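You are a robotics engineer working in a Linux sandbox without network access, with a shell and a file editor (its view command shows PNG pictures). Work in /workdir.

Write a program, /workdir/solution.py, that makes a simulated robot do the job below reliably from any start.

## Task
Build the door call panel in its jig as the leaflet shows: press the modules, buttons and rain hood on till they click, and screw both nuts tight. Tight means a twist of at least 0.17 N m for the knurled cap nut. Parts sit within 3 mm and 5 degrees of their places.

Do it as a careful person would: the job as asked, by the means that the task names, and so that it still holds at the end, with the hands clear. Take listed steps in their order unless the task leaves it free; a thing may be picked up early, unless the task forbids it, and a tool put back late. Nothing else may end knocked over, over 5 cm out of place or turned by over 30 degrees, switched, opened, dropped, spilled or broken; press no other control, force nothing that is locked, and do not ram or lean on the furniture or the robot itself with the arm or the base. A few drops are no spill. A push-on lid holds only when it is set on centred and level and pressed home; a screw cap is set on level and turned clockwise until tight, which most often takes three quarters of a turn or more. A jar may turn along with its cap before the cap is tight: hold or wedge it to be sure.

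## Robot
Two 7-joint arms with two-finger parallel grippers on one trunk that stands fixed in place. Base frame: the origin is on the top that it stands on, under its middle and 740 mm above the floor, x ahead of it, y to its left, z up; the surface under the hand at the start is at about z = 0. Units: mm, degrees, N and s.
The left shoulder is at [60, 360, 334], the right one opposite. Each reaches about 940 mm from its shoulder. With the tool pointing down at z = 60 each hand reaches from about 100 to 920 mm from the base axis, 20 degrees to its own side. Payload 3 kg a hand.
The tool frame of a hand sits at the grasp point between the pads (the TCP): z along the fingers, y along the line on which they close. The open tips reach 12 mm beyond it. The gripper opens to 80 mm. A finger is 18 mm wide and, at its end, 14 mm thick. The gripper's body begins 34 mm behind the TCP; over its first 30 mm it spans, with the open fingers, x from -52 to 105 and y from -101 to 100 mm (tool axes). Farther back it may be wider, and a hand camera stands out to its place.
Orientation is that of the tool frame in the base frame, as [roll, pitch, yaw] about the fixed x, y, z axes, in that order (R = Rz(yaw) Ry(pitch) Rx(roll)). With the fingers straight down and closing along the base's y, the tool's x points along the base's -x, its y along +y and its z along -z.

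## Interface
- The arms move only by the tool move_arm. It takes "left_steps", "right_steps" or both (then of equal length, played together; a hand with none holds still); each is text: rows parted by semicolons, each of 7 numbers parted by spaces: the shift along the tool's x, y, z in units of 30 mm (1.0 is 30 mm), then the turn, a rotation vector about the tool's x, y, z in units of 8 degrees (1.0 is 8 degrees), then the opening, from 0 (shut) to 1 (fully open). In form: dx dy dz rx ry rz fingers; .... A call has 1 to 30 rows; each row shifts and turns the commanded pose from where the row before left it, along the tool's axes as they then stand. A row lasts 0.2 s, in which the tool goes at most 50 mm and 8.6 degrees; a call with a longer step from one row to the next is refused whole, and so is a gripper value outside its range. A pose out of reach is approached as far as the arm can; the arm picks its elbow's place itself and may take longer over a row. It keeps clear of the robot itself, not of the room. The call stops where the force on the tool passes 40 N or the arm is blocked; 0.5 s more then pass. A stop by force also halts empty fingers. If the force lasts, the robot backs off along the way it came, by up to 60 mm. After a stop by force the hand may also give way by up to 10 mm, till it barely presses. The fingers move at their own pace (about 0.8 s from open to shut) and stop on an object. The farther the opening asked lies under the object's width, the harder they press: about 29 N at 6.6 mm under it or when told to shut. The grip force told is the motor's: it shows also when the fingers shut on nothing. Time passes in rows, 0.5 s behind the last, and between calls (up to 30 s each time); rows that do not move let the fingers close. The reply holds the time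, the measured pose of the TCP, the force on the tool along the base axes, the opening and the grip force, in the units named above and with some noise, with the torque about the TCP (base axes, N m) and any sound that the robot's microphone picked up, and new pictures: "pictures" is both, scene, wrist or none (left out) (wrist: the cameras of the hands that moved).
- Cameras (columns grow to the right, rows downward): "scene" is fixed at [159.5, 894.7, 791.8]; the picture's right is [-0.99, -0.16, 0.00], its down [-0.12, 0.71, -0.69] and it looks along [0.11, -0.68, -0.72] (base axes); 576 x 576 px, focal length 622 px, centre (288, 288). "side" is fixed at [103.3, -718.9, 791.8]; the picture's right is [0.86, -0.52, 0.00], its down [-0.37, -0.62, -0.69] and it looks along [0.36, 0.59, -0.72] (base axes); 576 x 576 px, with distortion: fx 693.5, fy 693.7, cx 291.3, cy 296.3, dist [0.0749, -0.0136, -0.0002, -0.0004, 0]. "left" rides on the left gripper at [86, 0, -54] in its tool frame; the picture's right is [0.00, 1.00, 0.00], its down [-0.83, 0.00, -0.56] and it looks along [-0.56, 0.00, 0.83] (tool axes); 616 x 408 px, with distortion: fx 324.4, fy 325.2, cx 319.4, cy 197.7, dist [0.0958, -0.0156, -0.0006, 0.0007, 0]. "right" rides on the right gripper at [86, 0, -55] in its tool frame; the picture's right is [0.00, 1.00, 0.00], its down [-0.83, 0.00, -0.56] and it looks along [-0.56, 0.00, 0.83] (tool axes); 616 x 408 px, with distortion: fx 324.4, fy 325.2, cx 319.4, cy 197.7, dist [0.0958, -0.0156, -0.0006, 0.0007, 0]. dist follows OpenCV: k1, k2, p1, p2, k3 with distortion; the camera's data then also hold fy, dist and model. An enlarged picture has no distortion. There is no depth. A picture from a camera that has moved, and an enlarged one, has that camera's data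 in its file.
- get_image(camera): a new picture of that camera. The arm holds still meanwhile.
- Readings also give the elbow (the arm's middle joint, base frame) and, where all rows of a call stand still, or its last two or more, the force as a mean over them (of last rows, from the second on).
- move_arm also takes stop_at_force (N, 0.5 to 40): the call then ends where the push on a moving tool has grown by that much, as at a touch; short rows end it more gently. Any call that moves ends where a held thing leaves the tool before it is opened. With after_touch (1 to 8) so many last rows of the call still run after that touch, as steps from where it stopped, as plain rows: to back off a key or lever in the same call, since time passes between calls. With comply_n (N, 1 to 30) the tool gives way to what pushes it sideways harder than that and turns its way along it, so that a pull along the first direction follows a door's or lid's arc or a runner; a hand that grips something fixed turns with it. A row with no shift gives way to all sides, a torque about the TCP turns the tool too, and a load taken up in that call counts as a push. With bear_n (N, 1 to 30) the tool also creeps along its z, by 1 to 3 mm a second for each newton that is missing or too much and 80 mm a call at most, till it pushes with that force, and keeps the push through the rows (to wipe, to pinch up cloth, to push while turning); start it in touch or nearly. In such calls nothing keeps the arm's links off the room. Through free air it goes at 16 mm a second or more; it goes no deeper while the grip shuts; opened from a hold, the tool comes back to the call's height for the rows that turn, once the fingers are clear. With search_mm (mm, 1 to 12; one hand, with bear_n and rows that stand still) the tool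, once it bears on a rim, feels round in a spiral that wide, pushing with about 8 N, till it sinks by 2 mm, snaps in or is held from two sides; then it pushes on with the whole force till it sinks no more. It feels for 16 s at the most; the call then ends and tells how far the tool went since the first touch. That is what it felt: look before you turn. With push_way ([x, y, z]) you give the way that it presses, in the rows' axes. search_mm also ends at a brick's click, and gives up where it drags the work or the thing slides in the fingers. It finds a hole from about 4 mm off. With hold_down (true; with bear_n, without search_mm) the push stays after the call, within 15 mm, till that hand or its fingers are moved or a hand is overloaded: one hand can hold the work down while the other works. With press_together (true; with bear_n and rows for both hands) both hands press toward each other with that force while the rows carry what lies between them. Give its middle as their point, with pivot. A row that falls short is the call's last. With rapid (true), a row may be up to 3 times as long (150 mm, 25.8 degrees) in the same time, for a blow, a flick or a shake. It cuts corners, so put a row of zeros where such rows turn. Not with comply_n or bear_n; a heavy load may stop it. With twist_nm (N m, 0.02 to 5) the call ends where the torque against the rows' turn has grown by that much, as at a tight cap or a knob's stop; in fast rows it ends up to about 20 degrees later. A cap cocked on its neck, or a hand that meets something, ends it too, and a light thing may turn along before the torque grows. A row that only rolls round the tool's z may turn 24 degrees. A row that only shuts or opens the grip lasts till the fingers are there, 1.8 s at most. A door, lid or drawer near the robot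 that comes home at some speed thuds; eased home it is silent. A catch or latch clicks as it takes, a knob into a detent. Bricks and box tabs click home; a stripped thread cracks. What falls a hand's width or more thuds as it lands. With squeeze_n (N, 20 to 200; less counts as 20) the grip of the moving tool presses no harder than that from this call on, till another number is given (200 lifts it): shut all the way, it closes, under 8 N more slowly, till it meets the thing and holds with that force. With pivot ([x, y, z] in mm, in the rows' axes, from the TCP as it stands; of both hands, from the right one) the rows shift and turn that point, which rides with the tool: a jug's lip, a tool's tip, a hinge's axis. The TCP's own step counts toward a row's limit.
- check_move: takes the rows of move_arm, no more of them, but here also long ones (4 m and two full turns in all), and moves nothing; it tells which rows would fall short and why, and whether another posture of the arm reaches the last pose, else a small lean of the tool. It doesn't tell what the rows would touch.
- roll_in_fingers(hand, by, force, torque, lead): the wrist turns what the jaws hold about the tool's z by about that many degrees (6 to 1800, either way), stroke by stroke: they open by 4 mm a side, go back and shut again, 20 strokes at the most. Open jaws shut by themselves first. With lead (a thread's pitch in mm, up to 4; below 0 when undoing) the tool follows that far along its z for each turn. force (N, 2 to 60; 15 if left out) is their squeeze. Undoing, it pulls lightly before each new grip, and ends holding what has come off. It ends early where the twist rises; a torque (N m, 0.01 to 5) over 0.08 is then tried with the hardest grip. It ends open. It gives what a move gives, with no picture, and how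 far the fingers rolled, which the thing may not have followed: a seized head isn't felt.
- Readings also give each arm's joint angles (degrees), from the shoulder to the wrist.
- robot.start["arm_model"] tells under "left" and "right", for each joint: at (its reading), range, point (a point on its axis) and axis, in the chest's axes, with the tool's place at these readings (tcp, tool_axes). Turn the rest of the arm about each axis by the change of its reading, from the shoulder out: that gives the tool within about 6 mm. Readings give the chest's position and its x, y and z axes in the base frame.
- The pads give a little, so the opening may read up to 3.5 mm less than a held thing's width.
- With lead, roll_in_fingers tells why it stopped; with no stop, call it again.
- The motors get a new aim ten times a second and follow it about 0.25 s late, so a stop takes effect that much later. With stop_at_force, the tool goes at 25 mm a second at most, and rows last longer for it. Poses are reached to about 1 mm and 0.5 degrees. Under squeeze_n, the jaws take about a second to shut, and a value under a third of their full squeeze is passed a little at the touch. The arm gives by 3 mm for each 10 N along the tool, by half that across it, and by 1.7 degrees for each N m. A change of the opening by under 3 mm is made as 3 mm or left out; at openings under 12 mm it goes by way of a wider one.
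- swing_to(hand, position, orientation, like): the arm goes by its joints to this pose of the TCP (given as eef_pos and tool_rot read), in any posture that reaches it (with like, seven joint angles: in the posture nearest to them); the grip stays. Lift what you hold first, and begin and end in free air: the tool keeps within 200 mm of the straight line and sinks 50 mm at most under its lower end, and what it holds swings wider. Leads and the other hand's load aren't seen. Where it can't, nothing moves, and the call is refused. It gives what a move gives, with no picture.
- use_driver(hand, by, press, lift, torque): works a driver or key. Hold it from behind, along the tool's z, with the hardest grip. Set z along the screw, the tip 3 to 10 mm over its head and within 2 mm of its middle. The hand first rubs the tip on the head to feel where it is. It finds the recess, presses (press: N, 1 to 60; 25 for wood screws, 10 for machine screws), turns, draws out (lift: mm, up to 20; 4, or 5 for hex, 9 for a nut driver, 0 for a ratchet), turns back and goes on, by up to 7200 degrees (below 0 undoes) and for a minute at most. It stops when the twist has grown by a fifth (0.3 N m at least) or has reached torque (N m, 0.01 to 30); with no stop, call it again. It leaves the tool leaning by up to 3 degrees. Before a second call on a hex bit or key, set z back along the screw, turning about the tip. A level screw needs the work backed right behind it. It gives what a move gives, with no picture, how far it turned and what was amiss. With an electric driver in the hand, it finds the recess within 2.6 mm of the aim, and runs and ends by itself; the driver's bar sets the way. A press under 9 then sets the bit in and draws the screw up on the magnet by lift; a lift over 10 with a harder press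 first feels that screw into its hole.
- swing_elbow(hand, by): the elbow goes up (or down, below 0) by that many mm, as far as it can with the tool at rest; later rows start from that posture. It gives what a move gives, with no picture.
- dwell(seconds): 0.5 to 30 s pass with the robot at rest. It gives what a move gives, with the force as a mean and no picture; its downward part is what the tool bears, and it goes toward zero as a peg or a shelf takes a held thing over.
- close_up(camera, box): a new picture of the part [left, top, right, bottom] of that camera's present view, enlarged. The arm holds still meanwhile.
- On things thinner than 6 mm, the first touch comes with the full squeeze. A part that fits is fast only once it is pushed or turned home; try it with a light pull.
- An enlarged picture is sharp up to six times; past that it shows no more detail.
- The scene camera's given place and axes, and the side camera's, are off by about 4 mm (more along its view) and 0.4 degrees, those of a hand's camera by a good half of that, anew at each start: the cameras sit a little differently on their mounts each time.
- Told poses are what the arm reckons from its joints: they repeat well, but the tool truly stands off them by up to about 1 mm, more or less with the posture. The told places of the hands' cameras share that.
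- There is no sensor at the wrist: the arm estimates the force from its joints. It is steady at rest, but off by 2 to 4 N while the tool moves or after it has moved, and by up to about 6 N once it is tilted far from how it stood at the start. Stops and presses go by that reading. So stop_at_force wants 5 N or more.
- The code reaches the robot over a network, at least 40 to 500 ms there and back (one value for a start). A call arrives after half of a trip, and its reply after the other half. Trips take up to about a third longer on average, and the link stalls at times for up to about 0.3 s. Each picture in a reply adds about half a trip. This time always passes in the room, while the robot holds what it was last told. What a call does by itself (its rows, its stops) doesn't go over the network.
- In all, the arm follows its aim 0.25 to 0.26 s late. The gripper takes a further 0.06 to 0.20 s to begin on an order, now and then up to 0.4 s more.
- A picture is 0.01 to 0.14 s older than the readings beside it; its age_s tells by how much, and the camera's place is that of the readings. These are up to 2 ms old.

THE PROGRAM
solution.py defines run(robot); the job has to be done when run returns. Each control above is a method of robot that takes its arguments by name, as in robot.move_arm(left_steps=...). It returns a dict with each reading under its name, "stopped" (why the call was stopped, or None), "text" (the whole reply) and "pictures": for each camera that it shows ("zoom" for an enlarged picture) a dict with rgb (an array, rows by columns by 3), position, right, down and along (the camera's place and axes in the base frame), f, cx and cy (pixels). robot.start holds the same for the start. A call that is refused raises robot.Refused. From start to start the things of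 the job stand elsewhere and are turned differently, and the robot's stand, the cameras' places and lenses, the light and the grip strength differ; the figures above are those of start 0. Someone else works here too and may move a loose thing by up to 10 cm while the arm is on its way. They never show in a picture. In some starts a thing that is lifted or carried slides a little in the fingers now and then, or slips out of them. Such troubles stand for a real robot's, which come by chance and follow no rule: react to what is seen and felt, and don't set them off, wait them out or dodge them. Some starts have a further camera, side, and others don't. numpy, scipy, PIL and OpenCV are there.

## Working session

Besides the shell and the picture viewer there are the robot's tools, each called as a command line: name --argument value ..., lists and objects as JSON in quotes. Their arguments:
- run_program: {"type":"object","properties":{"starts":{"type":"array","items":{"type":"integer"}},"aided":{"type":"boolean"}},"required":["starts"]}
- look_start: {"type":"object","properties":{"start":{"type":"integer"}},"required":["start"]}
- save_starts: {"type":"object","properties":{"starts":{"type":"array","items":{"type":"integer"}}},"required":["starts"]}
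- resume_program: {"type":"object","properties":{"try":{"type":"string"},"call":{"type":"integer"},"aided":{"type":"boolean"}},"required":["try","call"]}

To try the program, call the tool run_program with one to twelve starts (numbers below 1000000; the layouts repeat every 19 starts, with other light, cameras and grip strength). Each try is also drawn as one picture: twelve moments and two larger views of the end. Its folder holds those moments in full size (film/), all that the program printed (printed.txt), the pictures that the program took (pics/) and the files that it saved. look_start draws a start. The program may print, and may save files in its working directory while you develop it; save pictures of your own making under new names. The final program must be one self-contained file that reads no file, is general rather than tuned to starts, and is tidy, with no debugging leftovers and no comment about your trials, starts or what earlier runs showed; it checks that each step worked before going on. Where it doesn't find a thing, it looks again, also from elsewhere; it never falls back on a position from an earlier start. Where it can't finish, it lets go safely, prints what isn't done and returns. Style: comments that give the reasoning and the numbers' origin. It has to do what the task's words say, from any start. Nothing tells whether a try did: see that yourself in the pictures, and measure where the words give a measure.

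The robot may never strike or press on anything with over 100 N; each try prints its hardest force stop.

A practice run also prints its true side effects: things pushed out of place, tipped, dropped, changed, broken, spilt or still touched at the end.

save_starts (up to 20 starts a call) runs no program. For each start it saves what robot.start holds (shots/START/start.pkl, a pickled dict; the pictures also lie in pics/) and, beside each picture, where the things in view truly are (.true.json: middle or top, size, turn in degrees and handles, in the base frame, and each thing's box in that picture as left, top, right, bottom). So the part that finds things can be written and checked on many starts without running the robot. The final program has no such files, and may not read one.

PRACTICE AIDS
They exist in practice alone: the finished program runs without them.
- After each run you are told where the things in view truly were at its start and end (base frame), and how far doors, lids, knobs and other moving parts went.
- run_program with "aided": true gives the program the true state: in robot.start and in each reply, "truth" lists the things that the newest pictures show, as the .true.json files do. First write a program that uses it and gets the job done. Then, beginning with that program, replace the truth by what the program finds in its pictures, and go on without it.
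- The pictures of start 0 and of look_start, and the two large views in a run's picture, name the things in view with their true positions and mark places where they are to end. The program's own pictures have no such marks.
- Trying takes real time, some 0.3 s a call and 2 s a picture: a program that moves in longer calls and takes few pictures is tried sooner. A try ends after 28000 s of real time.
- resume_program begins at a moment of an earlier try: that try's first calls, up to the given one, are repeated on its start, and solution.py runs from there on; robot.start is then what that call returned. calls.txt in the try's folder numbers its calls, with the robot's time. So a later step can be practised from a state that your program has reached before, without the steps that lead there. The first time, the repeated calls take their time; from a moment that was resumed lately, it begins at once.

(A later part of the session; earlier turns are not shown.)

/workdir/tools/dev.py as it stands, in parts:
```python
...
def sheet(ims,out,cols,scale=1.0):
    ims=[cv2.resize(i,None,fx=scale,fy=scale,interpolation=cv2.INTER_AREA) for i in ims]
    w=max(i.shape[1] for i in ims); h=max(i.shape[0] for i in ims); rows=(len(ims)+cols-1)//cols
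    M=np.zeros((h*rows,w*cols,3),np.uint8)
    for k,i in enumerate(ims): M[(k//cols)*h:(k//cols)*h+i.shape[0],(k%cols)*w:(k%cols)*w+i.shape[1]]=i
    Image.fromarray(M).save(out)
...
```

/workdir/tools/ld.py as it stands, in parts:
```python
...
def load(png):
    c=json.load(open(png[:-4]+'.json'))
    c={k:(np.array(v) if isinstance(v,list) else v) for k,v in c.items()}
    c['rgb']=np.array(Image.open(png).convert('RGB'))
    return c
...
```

```bash
cd /workdir && cat tools/dev.py tools/ld.py tools/mont.py tools/layouts.py tools/c1.py; cat tools/xa.py tools/xb.py
```

```text
import sys, glob, json, os
sys.path.insert(0,'/workdir/tools')
from ld import load
for _f in sorted(glob.glob('/workdir/src/*.py')):
    exec(compile(open(_f).read(),_f,'exec'),globals())
from PIL import Image
def overlay(view, items, scale=1):
    im=cv2.resize(view.rgb,None,fx=scale,fy=scale,interpolation=cv2.INTER_CUBIC)
    for shape,T in items:
        idx=view.visible(shape,T)
        for u,v in (view.project(apply(T,shape.points[idx]))+.5)*scale-.5:
            cv2.circle(im,(int(u*16),int(v*16)),14,(255,0,255),-1,cv2.LINE_AA,4)
    return im
def sheet(ims,out,cols,scale=1.0):
    ims=[cv2.resize(i,None,fx=scale,fy=scale,interpolation=cv2.INTER_AREA) for i in ims]
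    w=max(i.shape[1] for i in ims); h=max(i.shape[0] for i in ims); rows=(len(ims)+cols-1)//cols
    M=np.zeros((h*rows,w*cols,3),np.uint8)
    for k,i in enumerate(ims): M[(k//cols)*h:(k//cols)*h+i.shape[0],(k%cols)*w:(k%cols)*w+i.shape[1]]=i
    Image.fromarray(M).save(out)
def fmt(T): return str(np.r_[T[:3,3],rotvec(T)].round(2).tolist())
def ypr(T): return str(np.r_[T[:3,3],Rotation.from_matrix(T[:3,:3]).as_euler('xyz',degrees=True)].round(2).tolist())
import json, numpy as np, glob
from PIL import Image
def load(png):
    c=json.load(open(png[:-4]+'.json'))
    c={k:(np.array(v) if isinstance(v,list) else v) for k,v in c.items()}
    c['rgb']=np.array(Image.open(png).convert('RGB'))
    return c
def ray(c,u,v):
    return c['along']+c['right']*(u-c['cx'])/c['f']+c['down']*(v-c['cy'])/c.get('fy',c['f'])
def hit(c,u,v,axis,val):
    d=ray(c,u,v); return c['position']+d*(val-c['position'][axis])/d[axis]
import sys, numpy as np
from PIL import Image
def mont(files, out, cols, scale=1.0):
    ims=[Image.open(f).convert('RGB') for f in files]
    ims=[i.resize((int(i.width*scale),int(i.height*scale)),Image.LANCZOS) for i in ims]
    w=max(i.width for i in ims); h=max(i.height for i in ims)
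    rows=(len(ims)+cols-1)//cols
    M=Image.new('RGB',(w*cols,h*rows))
    for k,i in enumerate(ims): M.paste(i,((k%cols)*w,(k//cols)*h))
    M.save(out)
if __name__=='__main__':
    mont(sys.argv[4:],sys.argv[1],int(sys.argv[2]),float(sys.argv[3]))
import json,glob
JIG={}
def layout(s):
    things={}
    for f in sorted(glob.glob('/workdir/shots/%d/pics/*.true.json'%s)):
        for t in json.load(open(f))['things']:
            things[(t['name'],tuple(t['centre']))]=t
    return list(things.values())
SHORT={'panel backplate':'backplate','long bus board':'board','panel fascia':'fascia','camera module':'camera','speaker module':'speaker','reader module':'reader','knurled cap nut':'nut','rain hood':'hood','red flat button':'red','yellow flat button':'yellow','green flat button':'green','blue flat button':'blue','leaflet':'leaflet','sealed screw tub':'tub','wire reel':'reel'}
if __name__=='__main__':
    for s in range(19):
        L=sorted(layout(s),key=lambda t:list(SHORT).index(t['name']) if t['name'] in SHORT else 99)
        print(s,' '.join('%s(%d,%d,%d)'%(SHORT.get(t['name'],t['name'])[:3],t['centre'][0],t['centre'][1],t['yaw']) for t in L))

import pickle
def run(robot):
    room = Room()
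    L, R = Arm(robot, 'left', room), Arm(robot, 'right', room)
    L.other, R.other = R, L
    data = {'start': {k: v for k, v in robot.start.items() if k != 'pictures'}, 'views': [], 'fingers': []}
    def snap(arm, pts=None):
        keep = robot.close_up
        class Spy:
            def close_up(self, **kw):
                self.r = keep(**kw); return self.r
        arm.robot = spy = Spy(); v = arm.look(pts); arm.robot = robot
        return v, dict(spy.r['pictures']['zoom'], arm=arm.name, tool=arm.pose, opening=arm.read('opening'), truth=spy.r.get('truth'))
    for arm in (L, R):
        up = shift(z=420 - arm.aim[2, 3]) @ arm.aim
        arm.move(shift(z=min(100, max(0, 350 - arm.aim[2, 3]))) @ arm.aim, shift(x=min(0, 520 - up[0, 3])) @ up, step=45)
    done = set()
    for arm, ys, yaw in ((L, (220, 590), -90), (R, (-450, -110), 90)):
        for y in ys:
            O = turn(z=yaw) @ turn(y=26) @ DOWN
            T = shift(*(np.array([350, y, 520]) - (O @ arm.camera)[:3, 3])) @ O
            q, cost = arm.postures(T[None]); print(arm.name, y, q.round(), cost)
            arm.travel(q[0], T); print(arm.reply['time'], arm.joints)
            v, d = snap(arm); d['zooms'] = []; data['views'].append(d)
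            for t in d['truth']:
                c = np.array(t['centre'])
                if max(t['size']) < 60 and abs(c[1] - y) < 215 and (t['name'], c[0]) not in done:
                    done.add((t['name'], c[0]))
                    d['zooms'].append(snap(arm, c + 45 * np.array([[-1, -1, 0], [1, 1, 0]]))[1])
        for gap in (80, 30):
            arm.grip(gap)
            pts = apply(arm.pose, [(x, y * (gap / 2 + 24), z) for x in (-12, 12) for y in (-1, 1) for z in (-12, 14)])
            data['fingers'].append(snap(arm, pts)[1])
        arm.grip(80)
    pickle.dump(data, open('survey.pkl', 'wb'))

np.set_printoptions(precision=2, suppress=True, linewidth=170)
DOWN = turn(y=180)
CAM = np.eye(4); CAM[:3, :3] = np.array([[0, 1, 0], [-.8281, 0, -.5605], [-.5605, 0, .8281]]).T; CAM[:3, 3] = 86, 0, -54.5
def ypr(T): return str(np.r_[T[:3,3],Rotation.from_matrix(T[:3,:3]).as_euler('xyz',degrees=True)].round(2).tolist())
def fmt(T): return str(np.r_[T[:3,3],rotvec(T)].round(2).tolist())
def from_ypr(v):
    T = shift(*v[:3]); T[:3, :3] = Rotation.from_euler('xyz', v[3:], degrees=True).as_matrix(); return T

class Arm:
    def __init__(self, robot, name):
        self.robot, self.name, self.reply = robot, name, robot.start
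        self.mount = np.eye(4); self.aim = self.pose; self.gap = min(80, self.read('opening')); self.n = 0
    def read(self, k): return self.reply[self.name + '_' + k]
    @property
    def pose(self): return from_ypr(np.r_[self.read('eef_pos'), self.read('tool_rot')])
    def st(self, tag=''):
        r = self.reply
        extra = [l[:150] for l in r['text'].split('\n') if not l.startswith(('left_', 'right_', 'chest', 'time', 'stops so')) and 'joints allow' not in l]
        print(tag, r['time'], ypr(self.pose), 'F', self.read('contact_force'), 'M', self.read('moment'), 'o', self.read('opening'), self.read('grip_force'), extra)
    def rows(self, poses, gap=None, step=45, rate=8, rest=0):
        if gap is not None: self.gap = gap
        rows, A = [], self.aim
        for B in poses:
            d, a = apart(A, B); n = max(1, math.ceil(d / step), math.ceil(a / rate)); s = difference(A, B) / n
            for i in range(n):
                C = nudge(A, s); D = inverse(A) @ C; A = C
                rows.append([*D[:3, 3] / 30, *rotvec(D) / 8, self.gap / 80])
        rows += [[0] * 6 + [self.gap / 80]] * rest
        return rows, A
    def move(self, *poses, gap=None, step=45, rate=8, rest=0, **kw):
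        rows, end = self.rows(poses, gap, step, rate, rest)
        for i in range(0, len(rows), 30):
            self.reply = self.robot.move_arm(**{self.name + '_steps': '; '.join(' '.join('%.5f' % v for v in r) for r in rows[i:i + 30])}, **kw)
            if self.reply['stopped']: break
        self.aim = self.pose if self.reply['stopped'] or 'bear_n' in kw else end
        if 'out of reach' in self.reply['text']: print('OUT OF REACH', ypr(end)); self.aim = self.pose
    def grip(self, gap, **kw): self.move(gap=gap, rest=1, **kw)
    def swing(self, T, **kw):
        self.reply = self.robot.swing_to(hand=self.name, position=T[:3, 3].tolist(), orientation=Rotation.from_matrix(T[:3, :3]).as_euler('xyz', degrees=True).tolist(), **kw)
        self.aim = T
    def zoom(self, points, margin=10, most=6):
        p = apply(inverse(self.pose @ CAM), points); xy = p[:, :2] / np.maximum(p[:, 2:], 1)
        r2 = (xy ** 2).sum(1, keepdims=True).clip(max=1.5)
        uv = 324.8 * xy * (1 + .0958 * r2 - .0156 * r2 ** 2) + [319.4, 197.7]
        lo, hi = np.clip(uv.min(0) - margin, 0, [616, 408]), np.clip(uv.max(0) + margin, 0, [616, 408])
        half = np.maximum((hi - lo) / 2, np.array([308, 204]) / most); mid = np.clip((lo + hi) / 2, half, [616, 408] - half)
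        r = self.robot.close_up(camera=self.name, box=[int(v) for v in np.r_[mid - half, mid + half]])
        return View(r['pictures']['zoom'], self.mount)
    def show(self, view, items):
        im = view.rgb.copy()
        for shape, T in items:
            for u, v in view.project(apply(T, shape.points[view.visible(shape, T)])):
                cv2.circle(im, (int(u * 16), int(v * 16)), 12, (255, 0, 255), -1, cv2.LINE_AA, 4)
        self.n += 1
        cv2.imwrite('o%s%02d.png' % (self.name[0], self.n), im[..., ::-1])

def view_pose(target, dist, az, el):
    T = turn(z=az) @ turn(y=34.1 - el) @ DOWN
    C = T @ CAM
    return shift(*(np.array(target, float) - C[:3, 2] * dist - C[:3, 3])) @ T

def calibrate(views, shape, T, spreads=(3, 2, 1.5, 1, .7, .5, .3, .2)):
    mount = np.eye(4); own = np.zeros((len(views), 6)); n = 12 + own.size
    sig = np.r_[[2.5] * 3 + [.3] * 3, [50, 50, .7, .05, .05, 50], np.tile([.3] * 3 + [.03] * 3, len(views))]
    T0 = T
    for spread in np.repeat(spreads, 2):
        A = np.diag(1 / sig ** 2); b = -A @ np.r_[mount[:3, 3], rotvec(mount), difference(T0, T), own.ravel()]
        for i, v in enumerate(views):
            v.pose = nudge(v.told @ mount, own[i]); idx = v.visible(shape, T)
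            J, off, w, sup = edge_equations(v, shape, T, idx, spread, T[:3, 3])
            g = J[:, :3]; c = np.cross(apply(T, shape.points[idx]) - v.eye, g) * math.pi / 180
            D = np.zeros((len(idx), n)); D[:, :12] = np.hstack([-g @ v.pose[:3, :3], -c @ v.pose[:3, :3], J]); D[:, 12 + 6 * i:18 + 6 * i] = -np.hstack([g, c])
            w = w / (.3 + 2 * spread) ** 2
            A += D.T @ (D * w[:, None]); b += D.T @ (w * off)
        x = np.linalg.solve(A, b)
        mount = mount @ shift(*x[:3]) @ turn(*x[3:6]); T = nudge(T, x[6:12]); own += x[12:].reshape(-1, 6)
    print('mount', fmt(mount), 'thing', ypr(T), 'own', own.std(0), 'sd', np.sqrt(np.diag(np.linalg.inv(A)))[:12])
    return mount, T

NAMES={'panel backplate':'backplate','long bus board':'board','panel fascia':'fascia','camera module':'camera','speaker module':'speaker','reader module':'reader','knurled cap nut':'nut','rain hood':'hood','red flat button':'red','yellow flat button':'yellow','green flat button':'green','blue flat button':'blue'}
FLAT = [20, 20, .5, .1, .1, 20]
FREE = [3, 3, 3, 3, 3, 3]
def look(a, name, T, freedom=FLAT, spreads=(2.0, 1.2, 0.7, 0.4, 0.25, 0.15), tag=''):
    s = SHAPES[name]; v = a.zoom(apply(T, s.corners), 20)
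    T1, sup = fit_pose(s, T, [v], freedom, spreads); a.show(v, [(s, T1)])
    print('look', tag, name, a.n, ypr(T1), 'moved', difference(T, T1), 'support %.2f' % sup)
    return T1
def up(a, z): a.move(shift(0, 0, z - a.aim[2, 3]) @ a.aim)

def pick(a, name, P, G, width, clear=10):
    T = P @ G
    a.swing(shift(0, 0, 90) @ T); a.grip(min(80, width + 2 * clear))
    P = look(a, name, P); T = P @ G
    a.move(shift(0, 0, 20) @ T); a.move(T, step=10); a.st('at grasp')
    a.grip(0, squeeze_n=40); a.st('shut')
    G = inverse(P) @ a.pose
    a.move(shift(0, 0, 80) @ a.aim, step=20); a.st('lifted')
    P = look(a, name, a.pose @ inverse(G), FREE, tag='held')
    return inverse(P) @ a.pose

def place(a, name, G, P, under, U, width, hover=20):
    a.swing(shift(0, 0, 80) @ P @ G)
    a.move(shift(0, 0, hover) @ P @ G, step=20); a.st('hover')
    H = look(a, name, a.pose @ inverse(G), FREE, tag='held'); G = inverse(H) @ a.pose
    a.move(shift(0, 0, -3) @ P @ G, step=5, stop_at_force=8); a.st('down')
    print('part vs place', difference(P, a.pose @ inverse(G)))
    a.grip(width + 12); a.st('open')
    a.move(shift(0, 0, 90) @ a.aim, step=20)
    return look(a, name, P, FREE, tag='placed')


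def press(a, T, name, h=25):
    a.grip(0)
    top = T @ shift(0, 0, h + 12) @ DOWN
    a.move(shift(0, 0, 10) @ top, step=20)
    a.move(shift(0, 0, -8) @ top, step=1.5, stop_at_force=30); a.st('pressed')
    a.move(shift(0, 0, 70) @ top, step=20, gap=60)

def touch(a, x, y, z, yaw, tag):
    top = shift(x, y, z + 12) @ turn(z=yaw) @ DOWN
    a.swing(shift(0, 0, 70) @ top); a.grip(0)
    a.move(shift(0, 0, 5) @ top, step=20)
    a.move(rest=10, bear_n=6); a.st('touch ' + tag)
    a.move(shift(0, 0, 70) @ top, step=20)

def shot(R, p, az, el, d, r):
    try: R.swing(view_pose(p, d, az, el))
    except R.robot.Refused as e: print(e); return
    return R.zoom(np.array(p) + r * np.array(list(itertools.product((-1, 1), repeat=3))), 0)
def truth(robot, *names):
    for t in robot.get_image(camera='scene')['truth']:
        if any(n in t['name'] for n in names): print({k: v for k, v in t.items() if k != 'box'})

MODEL = {'left': {'at': [37.45, 4.25, 4.35, 114.96, -0.37, 60.82, 41.99], 'range': [[-164.0, 164.0], [-99.0, 99.0], [-164.0, 164.0], [6.0, 174.0], [-164.0, 164.0], [-33.0, 179.0], [-209.0, 119.0]], 'point': [[60.0, 360.0, 0.0], [60.0, 360.0, 0.0], [78.6, 345.8, 315.2], [139.9, 290.9, 309.1], [419.4, 40.2, 193.8], [419.4, 40.2, 193.8], [484.8, -18.6, 86.7]], 'axis': [[0.0, 0.0, -1.0], [0.6081, 0.7939, 0.0], [-0.0588, 0.0451, -0.9973], [0.6664, 0.7456, -0.0056], [-0.649, 0.5838, 0.4878], [0.6688, 0.7435, 0.0], [0.0002, -0.0002, 1.0]], 'slides': [False, False, False, False, False, False, False], 'tcp': [484.8, -18.6, -13.3], 'tool_axes': [[-1.0, -0.0003, 0.0002], [-0.0003, 1.0, 0.0002], [-0.0002, 0.0002, -1.0]]}, 'right': {'at': [0.36, -32.38, -0.44, 149.49, -0.29, 62.95, 0.05], 'range': [[-164.0, 164.0], [-99.0, 99.0], [-164.0, 164.0], [6.0, 174.0], [-164.0, 164.0], [-33.0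, 179.0], [-209.0, 119.0]], 'point': [[60.0, -360.0, 0.0], [60.0, -360.0, 0.0], [-109.2, -361.1, 266.9], [-39.5, -361.3, 311.1], [339.9, -360.9, 209.5], [339.9, -360.9, 209.5], [427.7, -360.7, 102.4]], 'axis': [[0.0, 0.0, 1.0], [-0.0064, 1.0, 0.0], [-0.5355, -0.0034, 0.8446], [0.0001, 1.0, 0.0041], [0.8901, 0.0018, -0.4558], [-0.0023, 1.0, -0.0004], [-0.0013, -0.0004, -1.0]], 'slides': [False, False, False, False, False, False, False], 'tcp': [427.6, -360.8, 2.4], 'tool_axes': [[-1.0, -0.0013, 0.0013], [-0.0013, 1.0, -0.0004], [-0.0013, -0.0004, -1.0]]}}
def natural(a, T):
    c = Chain(MODEL[a.name], np.array([0, 0, 334.]))
    az = heading(T[:3, 3] - c.shoulder) * c.axes[0, 2]
    q, ok = c.solve(T, [[az, 10, 0, 120, 0, 50, j] for j in (-180, -110, -45, 20, 90)])
    q = q[ok]
    if not len(q): print('no natural posture'); return None
    return q[np.argmin(np.abs(q[:, 6] + 45) + 2 * np.abs(q[:, 2]))].round(1).tolist()
_swing = Arm.swing
def swing(a, T, **kw):
    if 'like' not in kw:
        q = natural(a, T)
        if q: kw['like'] = q
    _swing(a, T, **kw)
Arm.swing = swing
```

View /workdir/start0/pics/000_scene.png

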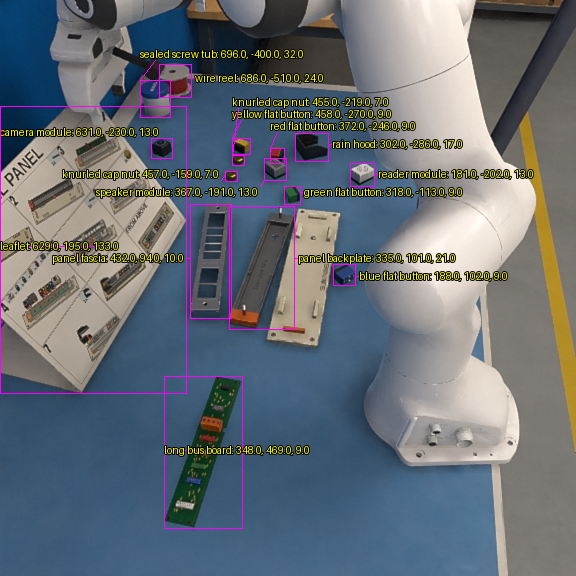

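run_program --starts '[1021,1022,1023,1024,1025]' --aided true

```text
start 1021: the program ran to its end; ended at 62 s after 50 calls; force stops 0; side effects: none; picture: runs/024_start1021/film.png
truly, at the start (base frame, mm): panel backplate middle [354.0, 266.0, 21.0], turned -91.0 degrees; long bus board middle [389.0, 636.0, 9.0], turned 93.0 degrees; panel fascia middle [451.0, 274.0, 10.0], turned -94.0 degrees; camera module middle [470.0, 48.0, 13.0], turned -66.0 degrees; speaker module middle [519.0, -56.0, 13.0], turned 95.0 degrees; red flat button middle [427.0, 0.0, 9.0], turned 91.0 degrees; yellow flat button middle [330.0, -12.0, 9.0], turned -102.0 degrees; green flat button middle [209.0, -7.0, 9.0], turned 171.0 degrees; blue flat button middle [212.0, -156.0, 9.0], turned 104.0 degrees; reader module middle [337.0, -179.0, 13.0], turned 28.0 degrees; knurled cap nut middle [523.0, -143.0, 7.0], turned -18.0 degrees; knurled cap nut middle [349.0, -99.0, 7.0], turned -106.0 degrees; rain hood middle [177.0, -229.0, 17.0], turned 65.0 degrees; leaflet middle [658.0, 133.0, 133.0], turned -88.0 degrees; sealed screw tub middle [696.0, -250.0, 32.0], turned -86.0 degrees; wire reel middle [686.0, -360.0, 24.0], turned -83.0 degrees
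truly, at the end (base frame, mm): panel backplate middle [354.0, 266.0, 21.0], turned -91.0 degrees; long bus board middle [389.0, 636.0, 9.0], turned 93.0 degrees; panel fascia middle [451.0, 274.0, 10.0], turned -94.0 degrees; camera module middle [470.0, 48.0, 13.0], turned -66.0 degrees; speaker module middle [519.0, -56.0, 13.0], turned 95.0 degrees; red flat button middle [427.0, 0.0, 9.0], turned 91.0 degrees; yellow flat button middle [330.0, -12.0, 9.0], turned -102.0 degrees; green flat button middle [209.0, -7.0, 9.0], turned 171.0 degrees; blue flat button middle [212.0, -156.0, 9.0], turned 104.0 degrees; reader module middle [337.0, -179.0, 13.0], turned 28.0 degrees; knurled cap nut middle [523.0, -143.0, 7.0], turned -18.0 degrees; knurled cap nut middle [349.0, -99.0, 7.0], turned -106.0 degrees; rain hood middle [177.0, -229.0, 17.0], turned 65.0 degrees
left 220 [[ 45. -27.   0. 130. -18.  96. -44.]] [0.]
17.0 [ 44.5 -27.3   0.3 130.2 -18.2  95.5 -44.3]
left 590 [[ -19.  -48.    0.  149.  -26.   71. -102.]] [0.]
25.1 [ -17.3  -47.7   -1.3  149.2  -26.9   71.5 -101.2]
right -450 [[ 10. -49.   0. 148. -26.  86. -77.]] [0.]
47.4 [ 10.1 -48.8  -0.2 147.6 -25.8  86.4 -77.2]
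right -110 [[ 54. -12.   0. 116. -15.  98. -35.]] [0.]
53.4 [ 51.8 -12.2   1.8 115.9 -14.9  97.3 -35.6]

start 1022: the program ran to its end; ended at 55 s after 49 calls; force stops 0; side effects: none; picture: runs/024_start1022/film.png
truly, at the start (base frame, mm): panel backplate middle [298.0, 273.0, 21.0], turned -83.0 degrees; long bus board middle [317.0, 520.0, 9.0], turned 156.0 degrees; panel fascia middle [422.0, 209.0, 10.0], turned -92.0 degrees; camera module middle [544.0, -79.0, 13.0], turned -178.0 degrees; speaker module middle [338.0, -226.0, 13.0], turned 142.0 degrees; red flat button middle [159.0, -58.0, 9.0], turned -134.0 degrees; yellow flat button middle [121.0, -7.0, 9.0], turned -92.0 degrees; green flat button middle [152.0, -213.0, 9.0], turned -87.0 degrees; blue flat button middle [424.0, -117.0, 9.0], turned 4.0 degrees; reader module middle [230.0, -126.0, 13.0], turned 55.0 degrees; knurled cap nut middle [373.0, -119.0, 7.0], turned 77.0 degrees; knurled cap nut middle [387.0, -40.0, 7.0], turned 130.0 degrees; rain hood middle [291.0, 31.0, 17.0], turned 34.0 degrees; leaflet middle [612.0, 274.0, 133.0], turned -93.0 degrees; sealed screw tub middle [646.0, -300.0, 32.0], turned -86.0 degrees; wire reel middle [636.0, -410.0, 24.0], turned -83.0 degrees
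truly, at the end (base frame, mm): panel backplate middle [298.0, 273.0, 21.0], turned -83.0 degrees; long bus board middle [317.0, 520.0, 9.0], turned 156.0 degrees; panel fascia middle [422.0, 209.0, 10.0], turned -92.0 degrees; camera module middle [544.0, -79.0, 13.0], turned -178.0 degrees; speaker module middle [338.0, -226.0, 13.0], turned 142.0 degrees; red flat button middle [159.0, -58.0, 9.0], turned -134.0 degrees; yellow flat button middle [121.0, -7.0, 9.0], turned -92.0 degrees; green flat button middle [152.0, -213.0, 9.0], turned -87.0 degrees; blue flat button middle [424.0, -117.0, 9.0], turned 4.0 degrees; reader module middle [230.0, -126.0, 13.0], turned 55.0 degrees; knurled cap nut middle [373.0, -119.0, 7.0], turned 77.0 degrees; knurled cap nut middle [387.0, -40.0, 7.0], turned 130.0 degrees; rain hood middle [291.0, 31.0, 17.0], turned 34.0 degrees
left 220 [[ 45. -27.   0. 130. -18.  96. -44.]] [0.]
19.2 [ 44.5 -27.1   0.3 130.  -18.3  95.9 -44.3]
left 590 [[ -19.  -48.    0.  149.  -26.   71. -102.]] [0.]
28.1 [ -17.5  -47.6   -1.2  149.   -26.8   71.8 -101.4]
right -450 [[ 10. -49.   0. 148. -26.  87. -78.]] [0.]
46.3 [ 10.  -49.3  -0.2 147.9 -25.9  86.6 -77.2]
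right -110 [[ 54. -13.   0. 116. -15.  98. -35.]] [0.]
49.6 [ 52.2 -12.5   1.5 116.2 -14.8  97.4 -35.7]

start 1023: the program ran to its end; ended at 64 s after 49 calls; force stops 0; side effects: none; picture: runs/024_start1023/film.png
truly, at the start (base frame, mm): panel backplate middle [361.0, 206.0, 21.0], turned -95.0 degrees; long bus board middle [346.0, 639.0, 9.0], turned 23.0 degrees; panel fascia middle [441.0, 260.0, 10.0], turned -89.0 degrees; camera module middle [257.0, 6.0, 13.0], turned 180.0 degrees; speaker module middle [197.0, -206.0, 13.0], turned -97.0 degrees; red flat button middle [496.0, 256.0, 9.0], turned 7.0 degrees; yellow flat button middle [299.0, -148.0, 9.0], turned -168.0 degrees; green flat button middle [498.0, 136.0, 9.0], turned 106.0 degrees; blue flat button middle [106.0, 17.0, 9.0], turned -38.0 degrees; reader module middle [107.0, -139.0, 13.0], turned 99.0 degrees; knurled cap nut middle [495.0, -97.0, 7.0], turned -178.0 degrees; knurled cap nut middle [388.0, -137.0, 7.0], turned 128.0 degrees; rain hood middle [427.0, 4.0, 17.0], turned -45.0 degrees; sealed screw tub middle [696.0, -250.0, 32.0], turned -86.0 degrees; leaflet middle [635.0, 253.0, 133.0], turned -91.0 degrees; wire reel middle [686.0, -360.0, 24.0], turned -83.0 degrees
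truly, at the end (base frame, mm): panel backplate middle [361.0, 206.0, 21.0], turned -95.0 degrees; long bus board middle [346.0, 639.0, 9.0], turned 23.0 degrees; panel fascia middle [441.0, 260.0, 10.0], turned -89.0 degrees; camera module middle [257.0, 6.0, 13.0], turned 180.0 degrees; speaker module middle [197.0, -206.0, 13.0], turned -97.0 degrees; red flat button middle [496.0, 256.0, 9.0], turned 7.0 degrees; yellow flat button middle [299.0, -148.0, 9.0], turned -168.0 degrees; green flat button middle [498.0, 136.0, 9.0], turned 106.0 degrees; blue flat button middle [106.0, 17.0, 9.0], turned -38.0 degrees; reader module middle [107.0, -139.0, 13.0], turned 99.0 degrees; knurled cap nut middle [495.0, -97.0, 7.0], turned -178.0 degrees; knurled cap nut middle [388.0, -137.0, 7.0], turned 128.0 degrees; rain hood middle [427.0, 4.0, 17.0], turned -45.0 degrees
left 220 [[ 45. -27.   0. 130. -18.  96. -44.]] [0.]
21.9 [ 44.5 -27.1   0.4 130.1 -18.4  95.7 -44.2]
left 590 [[ -19.  -47.    0.  149.  -26.   71. -102.]] [0.]
30.6 [ -17.4  -47.6   -1.3  149.1  -26.7   71.7 -101.4]
right -450 [[ 10. -49.   0. 148. -26.  87. -78.]] [0.]
53.8 [ 1.010e+01 -4.910e+01 -1.000e-01  1.477e+02 -2.590e+01  8.680e+01
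 -7.740e+01]
right -110 [[ 54. -12.   0. 116. -15.  98. -35.]] [0.]
57.4 [ 52.1 -12.5   1.6 116.  -14.8  97.6 -35.7]

start 1024: the program ran to its end; ended at 67 s after 52 calls; force stops 0; side effects: none; picture: runs/024_start1024/film.png
truly, at the start (base frame, mm): panel backplate middle [326.0, 310.0, 21.0], turned -90.0 degrees; long bus board middle [196.0, 511.0, 9.0], turned -169.0 degrees; panel fascia middle [431.0, 350.0, 10.0], turned -77.0 degrees; camera module middle [264.0, 47.0, 13.0], turned 149.0 degrees; speaker module middle [329.0, -198.0, 13.0], turned 44.0 degrees; red flat button middle [455.0, -147.0, 9.0], turned 12.0 degrees; yellow flat button middle [176.0, 83.0, 9.0], turned -4.0 degrees; green flat button middle [343.0, -75.0, 9.0], turned 0.0 degrees; blue flat button middle [173.0, -21.0, 9.0], turned 126.0 degrees; reader module middle [399.0, 73.0, 13.0], turned -115.0 degrees; knurled cap nut middle [193.0, 206.0, 7.0], turned 49.0 degrees; knurled cap nut middle [97.0, -11.0, 7.0], turned -42.0 degrees; rain hood middle [411.0, -49.0, 17.0], turned -100.0 degrees; leaflet middle [636.0, 133.0, 133.0], turned -87.0 degrees; product box middle [696.0, 750.0, 30.0], turned -93.0 degrees; sealed screw tub middle [696.0, -250.0, 32.0], turned -86.0 degrees
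truly, at the end (base frame, mm): panel backplate middle [326.0, 310.0, 21.0], turned -90.0 degrees; long bus board middle [196.0, 511.0, 9.0], turned -169.0 degrees; panel fascia middle [431.0, 350.0, 10.0], turned -77.0 degrees; camera module middle [264.0, 47.0, 13.0], turned 149.0 degrees; speaker module middle [329.0, -198.0, 13.0], turned 44.0 degrees; red flat button middle [455.0, -147.0, 9.0], turned 12.0 degrees; yellow flat button middle [176.0, 83.0, 9.0], turned -4.0 degrees; green flat button middle [343.0, -75.0, 9.0], turned 0.0 degrees; blue flat button middle [173.0, -21.0, 9.0], turned 126.0 degrees; reader module middle [399.0, 73.0, 13.0], turned -115.0 degrees; knurled cap nut middle [193.0, 206.0, 7.0], turned 49.0 degrees; knurled cap nut middle [97.0, -11.0, 7.0], turned -42.0 degrees; rain hood middle [411.0, -49.0, 17.0], turned -100.0 degrees
left 220 [[ 45. -27.   0. 130. -18.  96. -44.]] [0.]
24.0 [ 44.5 -27.2   0.4 130.2 -18.3  95.5 -44. ]
left 590 [[ -19.  -47.    0.  149.  -26.   71. -102.]] [0.]
37.4 [ -17.4  -47.4   -1.2  149.1  -26.9   71.6 -101.1]
right -450 [[ 10. -49.   0. 148. -26.  87. -77.]] [0.]
54.6 [ 10.4 -49.1   0.  147.8 -25.8  86.8 -76.8]
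right -110 [[ 54. -12.   0. 116. -15.  98. -35.]] [0.]
60.4 [ 52.2 -12.2   1.7 115.9 -14.8  97.7 -35.3]

start 1025: the program ran to its end; ended at 50 s after 47 calls; force stops 0; side effects: none; picture: runs/024_start1025/film.png
truly, at the start (base frame, mm): panel backplate middle [345.0, 41.0, 21.0], turned -96.0 degrees; long bus board middle [322.0, 329.0, 9.0], turned -51.0 degrees; panel fascia middle [456.0, 90.0, 10.0], turned -89.0 degrees; camera module middle [460.0, -261.0, 13.0], turned 108.0 degrees; speaker module middle [363.0, -208.0, 13.0], turned 60.0 degrees; red flat button middle [486.0, -194.0, 9.0], turned -22.0 degrees; yellow flat button middle [432.0, -331.0, 9.0], turned 47.0 degrees; green flat button middle [173.0, -80.0, 9.0], turned 138.0 degrees; blue flat button middle [431.0, -190.0, 9.0], turned 97.0 degrees; reader module middle [489.0, -111.0, 13.0], turned 141.0 degrees; knurled cap nut middle [279.0, -226.0, 7.0], turned -2.0 degrees; knurled cap nut middle [359.0, -431.0, 7.0], turned 85.0 degrees; rain hood middle [70.0, -211.0, 17.0], turned 42.0 degrees; leaflet middle [666.0, 24.0, 133.0], turned -93.0 degrees; sealed screw tub middle [696.0, -450.0, 32.0], turned -86.0 degrees; wire reel middle [686.0, -560.0, 24.0], turned -83.0 degrees
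truly, at the end (base frame, mm): panel backplate middle [345.0, 41.0, 21.0], turned -96.0 degrees; long bus board middle [322.0, 329.0, 9.0], turned -51.0 degrees; panel fascia middle [456.0, 90.0, 10.0], turned -89.0 degrees; camera module middle [460.0, -261.0, 13.0], turned 108.0 degrees; speaker module middle [363.0, -208.0, 13.0], turned 60.0 degrees; red flat button middle [486.0, -194.0, 9.0], turned -22.0 degrees; yellow flat button middle [432.0, -331.0, 9.0], turned 47.0 degrees; green flat button middle [173.0, -80.0, 9.0], turned 138.0 degrees; blue flat button middle [431.0, -190.0, 9.0], turned 97.0 degrees; reader module middle [489.0, -111.0, 13.0], turned 141.0 degrees; knurled cap nut middle [279.0, -226.0, 7.0], turned -2.0 degrees; knurled cap nut middle [359.0, -431.0, 7.0], turned 85.0 degrees; rain hood middle [70.0, -211.0, 17.0], turned 42.0 degrees
left 220 [[ 45. -27.   0. 130. -18.  96. -44.]] [0.]
14.9 [ 44.2 -27.1   0.4 130.  -18.   95.6 -44.3]
left 590 [[ -19.  -48.    0.  149.  -26.   71. -102.]] [0.]
20.3 [ -17.5  -47.5   -1.3  149.   -26.5   71.7 -101.6]
right -450 [[ 10. -49.   0. 148. -26.  87. -78.]] [0.]
41.9 [ 1.000e+01 -4.950e+01 -1.000e-01  1.479e+02 -2.590e+01  8.660e+01
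 -7.760e+01]
right -110 [[ 54. -12.   0. 116. -15.  98. -35.]] [0.]
45.2 [ 52.1 -12.6   1.7 116.2 -14.8  97.5 -35.6]
```

```bash
cd /workdir && cat > tools/sv.py <<'EOF'
import pickle, glob, re
def surveys():
    out={}
    for f in sorted(glob.glob('/workdir/runs/02[234]_start*/survey.pkl')):
        out[int(re.search(r'start(\d+)',f).group(1))]=f
    return out
def survey(n):
    return pickle.load(open(surveys()[n],'rb'))
EOF
cat > /tmp/a.py <<'EOF'
import sys; sys.path.insert(0,'/workdir/tools')
from dev import *
from sv import *
d=survey(1012)
print(d['views'][0].keys(), d['views'][0]['rgb'].shape, d['views'][0]['f'], [len(v['zooms']) for v in d['views']], d['views'][0]['zooms'][0]['rgb'].shape if d['views'][0]['zooms'] else None)
print(d['views'][0]['truth'][0])
sheet([v['rgb'] for v in d['views']],'view/a.png',2,1.0)
EOF
python3 /tmp/a.py
```

```text
dict_keys(['position', 'right', 'down', 'along', 'f', 'cx', 'cy', 'age_s', 'rgb', 'arm', 'tool', 'opening', 'truth', 'zooms']) (411, 616, 3) 338.2 [5, 0, 1, 4] (411, 616, 3)
{'name': 'panel backplate', 'centre': [359.0, 318.0, 21.0], 'size': [284.0, 48.0, 43.0], 'yaw': -81.0, 'tilt': 0, 'foot_top_z': [0.0, 43.0]}
```

View /workdir/view/a.png

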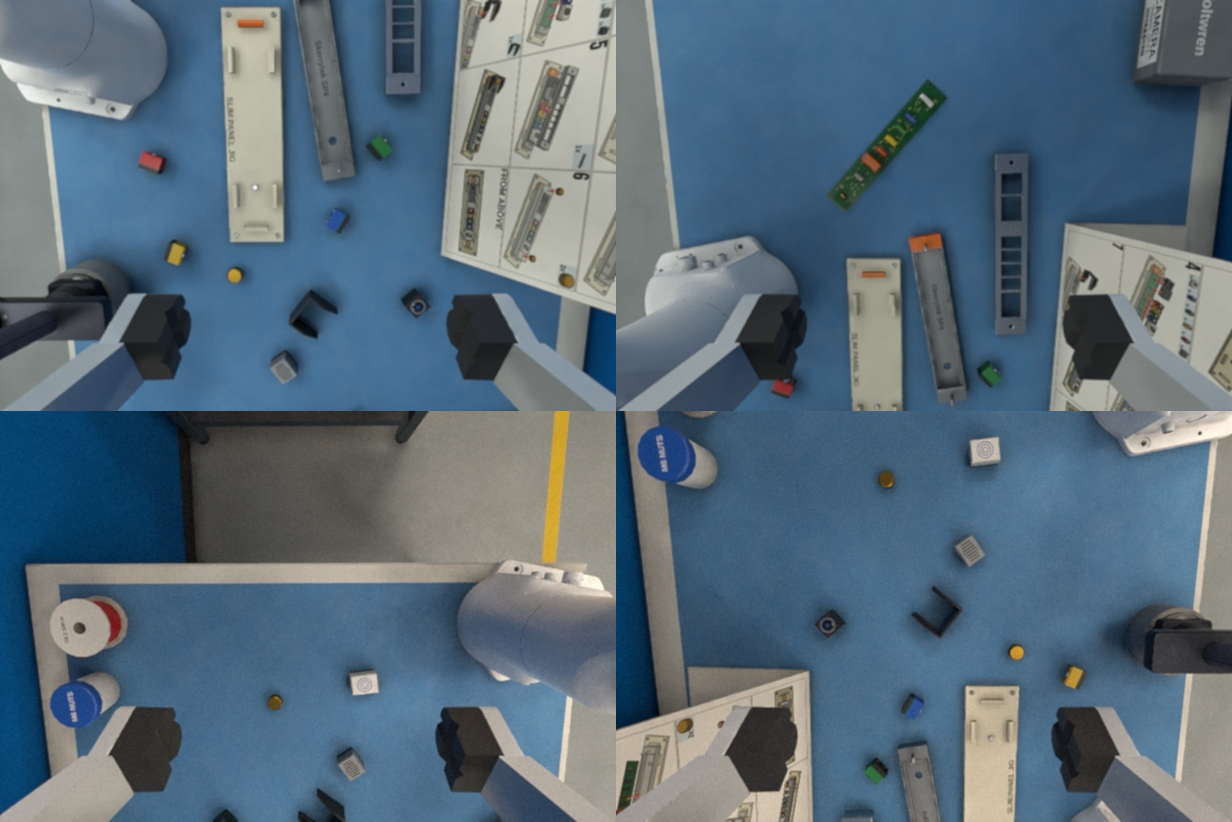

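```bash
cd /workdir && cat > /tmp/a.py <<'EOF'
import sys; sys.path.insert(0,'/workdir/tools')
from dev import *
from sv import *
ims=[]
for n in (1012,1009,1016,1021):
    d=survey(n)
    ims+=[z['rgb'][:,100:516] for v in d['views'] for z in v['zooms']][:10]
    while len(ims)%10: ims.append(ims[-1]*0)
sheet(ims,'view/a.png',10,0.36)
ims=[]
for n in (1012,1009,1016):
    ims+=[f['rgb'] for f in survey(n)['fingers']]
print([i.shape for i in ims])
sheet(ims,'view/b.png',4,0.6)
EOF
python3 /tmp/a.py
```

```text
[(411, 616, 3), (411, 616, 3), (411, 616, 3), (411, 616, 3), (411, 616, 3), (411, 616, 3), (411, 616, 3), (411, 616, 3), (411, 616, 3), (411, 616, 3), (411, 616, 3), (411, 616, 3)]
```

View /workdir/view/a.png

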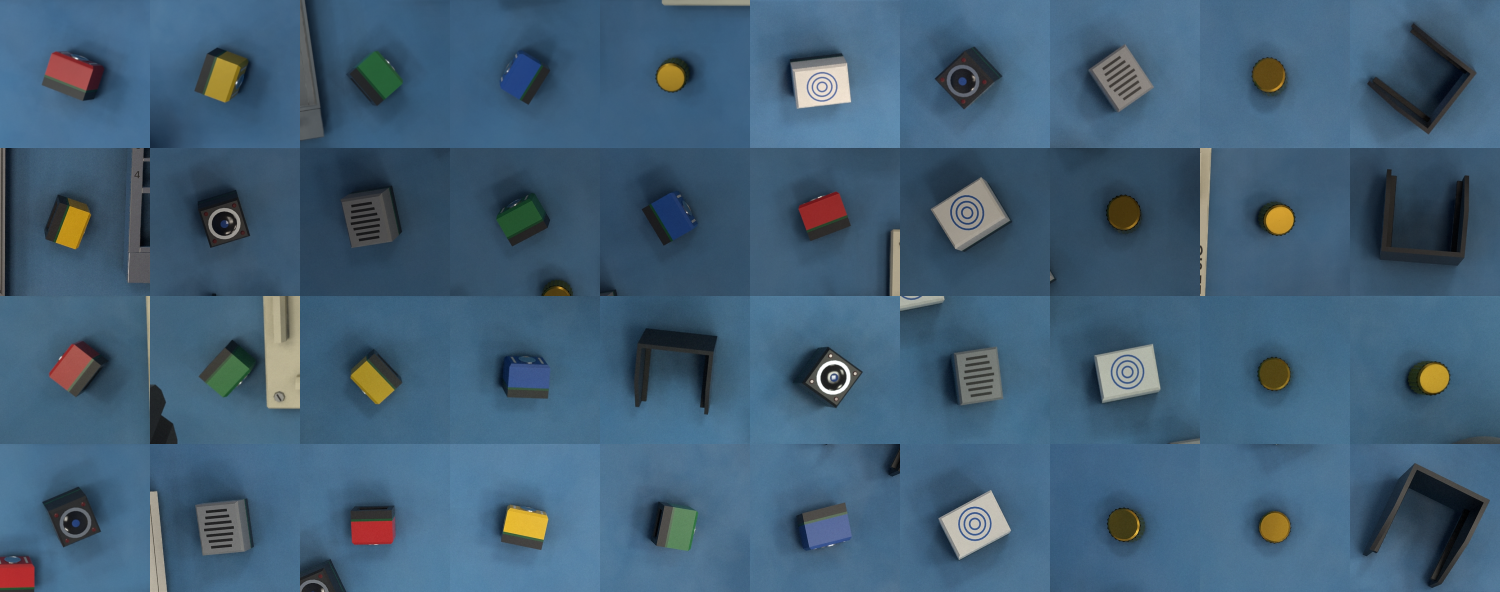

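View /workdir/view/b.png

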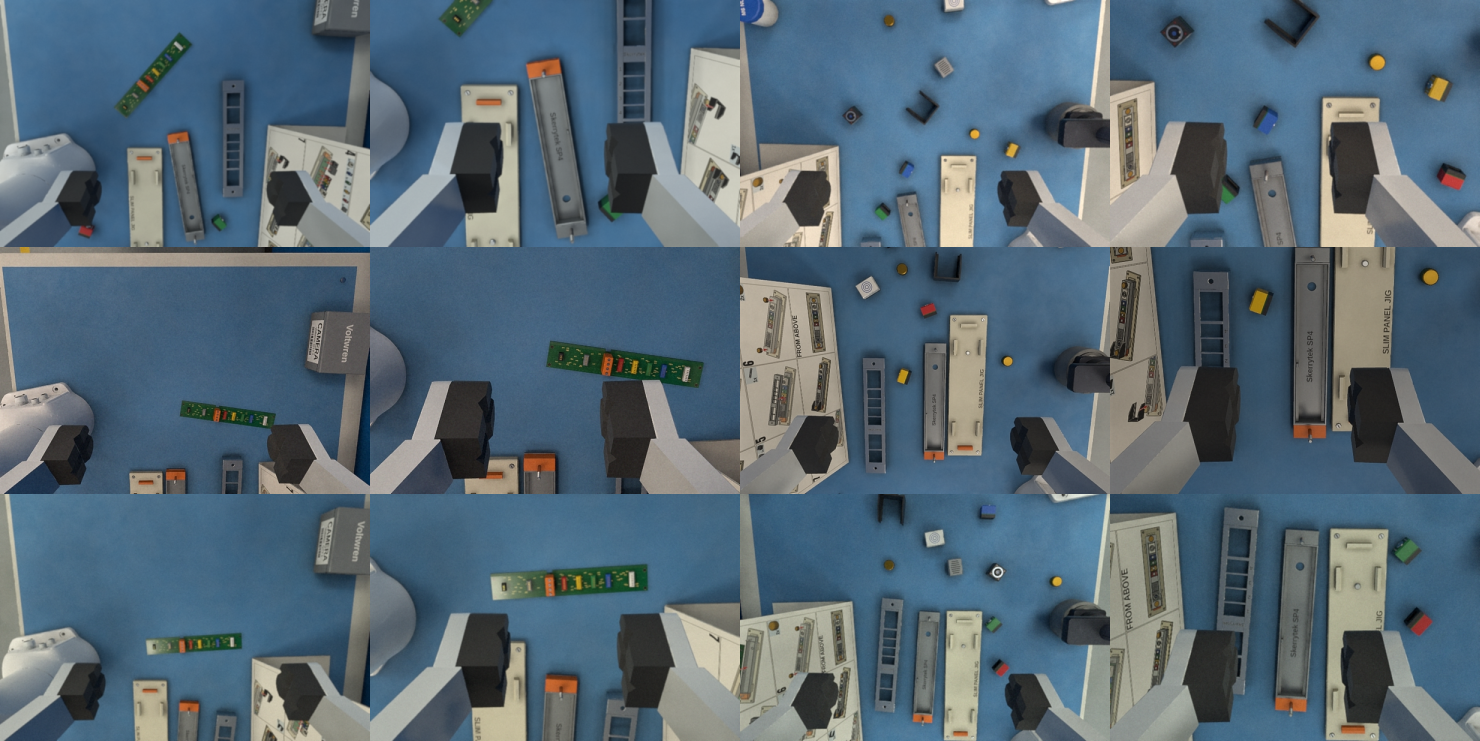

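```bash
cd /workdir && cat > /tmp/a.py <<'EOF'
import sys; sys.path.insert(0,'/workdir/tools')
from dev import *
from sv import *
d=survey(1016)
f=d['fingers'][1]; print(f['f'],f['cx'],f['cy'],f['opening'], [g['opening'] for g in d['fingers']], d['fingers'][0]['f'])
im=f['rgb'][170:411,20:600]
im=(255*(im/255.)**0.6).astype(np.uint8)
a=cv2.resize(im,None,fx=2.5,fy=2.5,interpolation=cv2.INTER_CUBIC)
f=d['fingers'][0]
im=f['rgb'][250:411,20:600]
im=(255*(im/255.)**0.6).astype(np.uint8)
b=cv2.resize(im,None,fx=2.5,fy=2.5,interpolation=cv2.INTER_CUBIC)
Image.fromarray(np.vstack([a,b])).save('view/a.png')
EOF
python3 /tmp/a.py; cat tools/bundle.py
```

```text
592.4 311.4 38.7 30.4 [80.1, 30.4, 80.1, 30.3] 361.7
from dev import *
import scipy.sparse as sp, scipy.sparse.linalg as sla
def bundle(pics, objs, spreads=(3,2.5,2,1.5,1.2,1,.7,.5,.4,.3,.25,.2), free_lines=1.0, mount=np.eye(4), vs=(.4,.04), report=0.12):
    """objs: list of [name, T, list of view indices or None]"""
    views=[View(p,mount) for p in pics]
    names=sorted({o[0] for o in objs})
    offs={n:np.zeros((len(SHAPES[n].lines),3)) for n in names}
    base={n:SHAPES[n].points.copy() for n in names}
    vd=np.zeros((len(views),6)); m=np.zeros(6)
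    mount0=mount
    lo={}; n=6+6*len(views)+6*len(objs)
    for nm in names: lo[nm]=n; n+=3*len(offs[nm])
    for it,spread in enumerate(np.repeat(spreads,2)):
        fl=free_lines if spread<=1.2 else 0.01
        rows=[];rhs=[]; stats={nm:np.zeros((len(offs[nm]),3)) for nm in names}
        for vi,v in enumerate(views):
            v.pose=nudge(v.told@mount,vd[vi]); Rc=v.pose[:3,:3]
            for oi,(nm,T,which) in enumerate(objs):
                if which is not None and vi not in which: continue
                s=SHAPES[nm]; s.points=base[nm]; idx=v.visible(s,T); s.points=base[nm]+offs[nm][s.owners]
                if len(idx)<10: continue
                J,off,w,sup=edge_equations(v,s,T,idx,spread,T[:3,3])
                P=apply(T,s.points[idx]); g=J[:,:3]; c=np.cross(P-v.eye,g)*math.pi/180
                D=np.hstack([-g@Rc,-c@Rc,-g,-c,J,g@T[:3,:3]]); sw=np.sqrt(w)/(0.1+spread)
                cols=np.hstack([np.tile(np.r_[0:6,6+6*vi:12+6*vi,6+6*len(views)+6*oi+np.arange(6)],(len(idx),1)),lo[nm]+3*s.owners[idx][:,None]+np.arange(3)])
                rows.append(sp.csr_matrix(((D*sw[:,None]).ravel(),(np.repeat(np.arange(len(idx)),21),cols.ravel())),shape=(len(idx),n))); rhs.append(off*sw)
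                np.add.at(stats[nm],s.owners[idx],np.c_[np.ones(len(idx)),sup,w])
        sig=np.r_[[3,3,3,.4,.4,.4],np.tile([vs[0]]*3+[vs[1]]*3,len(views)),np.tile([50,50,1.0,.05,.05,50],len(objs)),np.full(n-6-6*len(views)-6*len(objs),fl)]
        cur=np.r_[mount[:3,3],rotvec(mount),vd.ravel(),np.concatenate([[0,0,T[2,3]-Z0[i] ,0,0,0] for i,(_,T,_) in enumerate(objs)]) if it else np.zeros(6*len(objs)),np.concatenate([offs[nm].ravel() for nm in names])]
        if it==0: Z0=[o[1][2,3] for o in objs]
        A=sp.vstack(rows+[sp.diags(1/sig)]).tocsr(); b=np.r_[np.concatenate(rhs),-cur/sig]
        x=sla.spsolve((A.T@A).tocsc(),A.T@b)
        mount=mount@shift(*x[:3])@turn(*x[3:6]); vd+=x[6:6+6*len(views)].reshape(-1,6)
        for oi,o in enumerate(objs): o[1]=nudge(o[1],x[6+6*len(views)+6*oi:][:6])
        for nm in names: offs[nm]+=x[lo[nm]:lo[nm]+offs[nm].size].reshape(-1,3)
    print('mount',fmt(mount),'view dev rms',vd.std(0).round(2))
    for o in objs: print(o[0],ypr(o[1]))
    for nm in names:
        s=SHAPES[nm]; s.points=base[nm]; print('==',nm,'support',(stats[nm][:,1].sum()/stats[nm][:,0].sum()).round(2))
        short=[]
        for i,(a,b) in enumerate(s.lines):
            st=stats[nm][i]
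            if norm(b-a)<3.7: short.append(i); continue
            if st[0]>0 and (norm(offs[nm][i])>report or st[1]/st[0]<.4): print(' ',' '.join('%g'%x for x in a.round(1)),'>',' '.join('%g'%x for x in b.round(1)),':',' '.join('%.1f'%x if abs(x)>.1 else '.' for x in offs[nm][i]),'s%.1f'%(st[1]/st[0]))
    return views,mount,offs,stats
def circles(nm,offs,stats):
    s=SHAPES[nm]; i=0; L=s.lines
    while i<len(L):
        j=i
        while j+1<len(L) and np.allclose(L[j][1],L[j+1][0]) and not np.allclose(L[j][1],L[i][0]): j+=1
        if j-i>=7 and norm(L[i][1]-L[i][0])<3.7:
            mid=np.array([l.mean(0) for l in L[i:j+1]]); c=mid.mean(0); rad=(mid-c)/np.linalg.norm(mid-c,axis=1)[:,None]; o=offs[nm][i:j+1]; st=stats[nm][i:j+1].sum(0)
            print('  circle',nm,c.round(1),'r %.1f'%norm(L[i][0]-c),'dc',(o.mean(0)*[2,2,1]).round(1),'dr %.1f'%(o*rad).sum(1).mean(),'s%.1f'%(st[1]/max(st[0],1)))
        i=j+1
```

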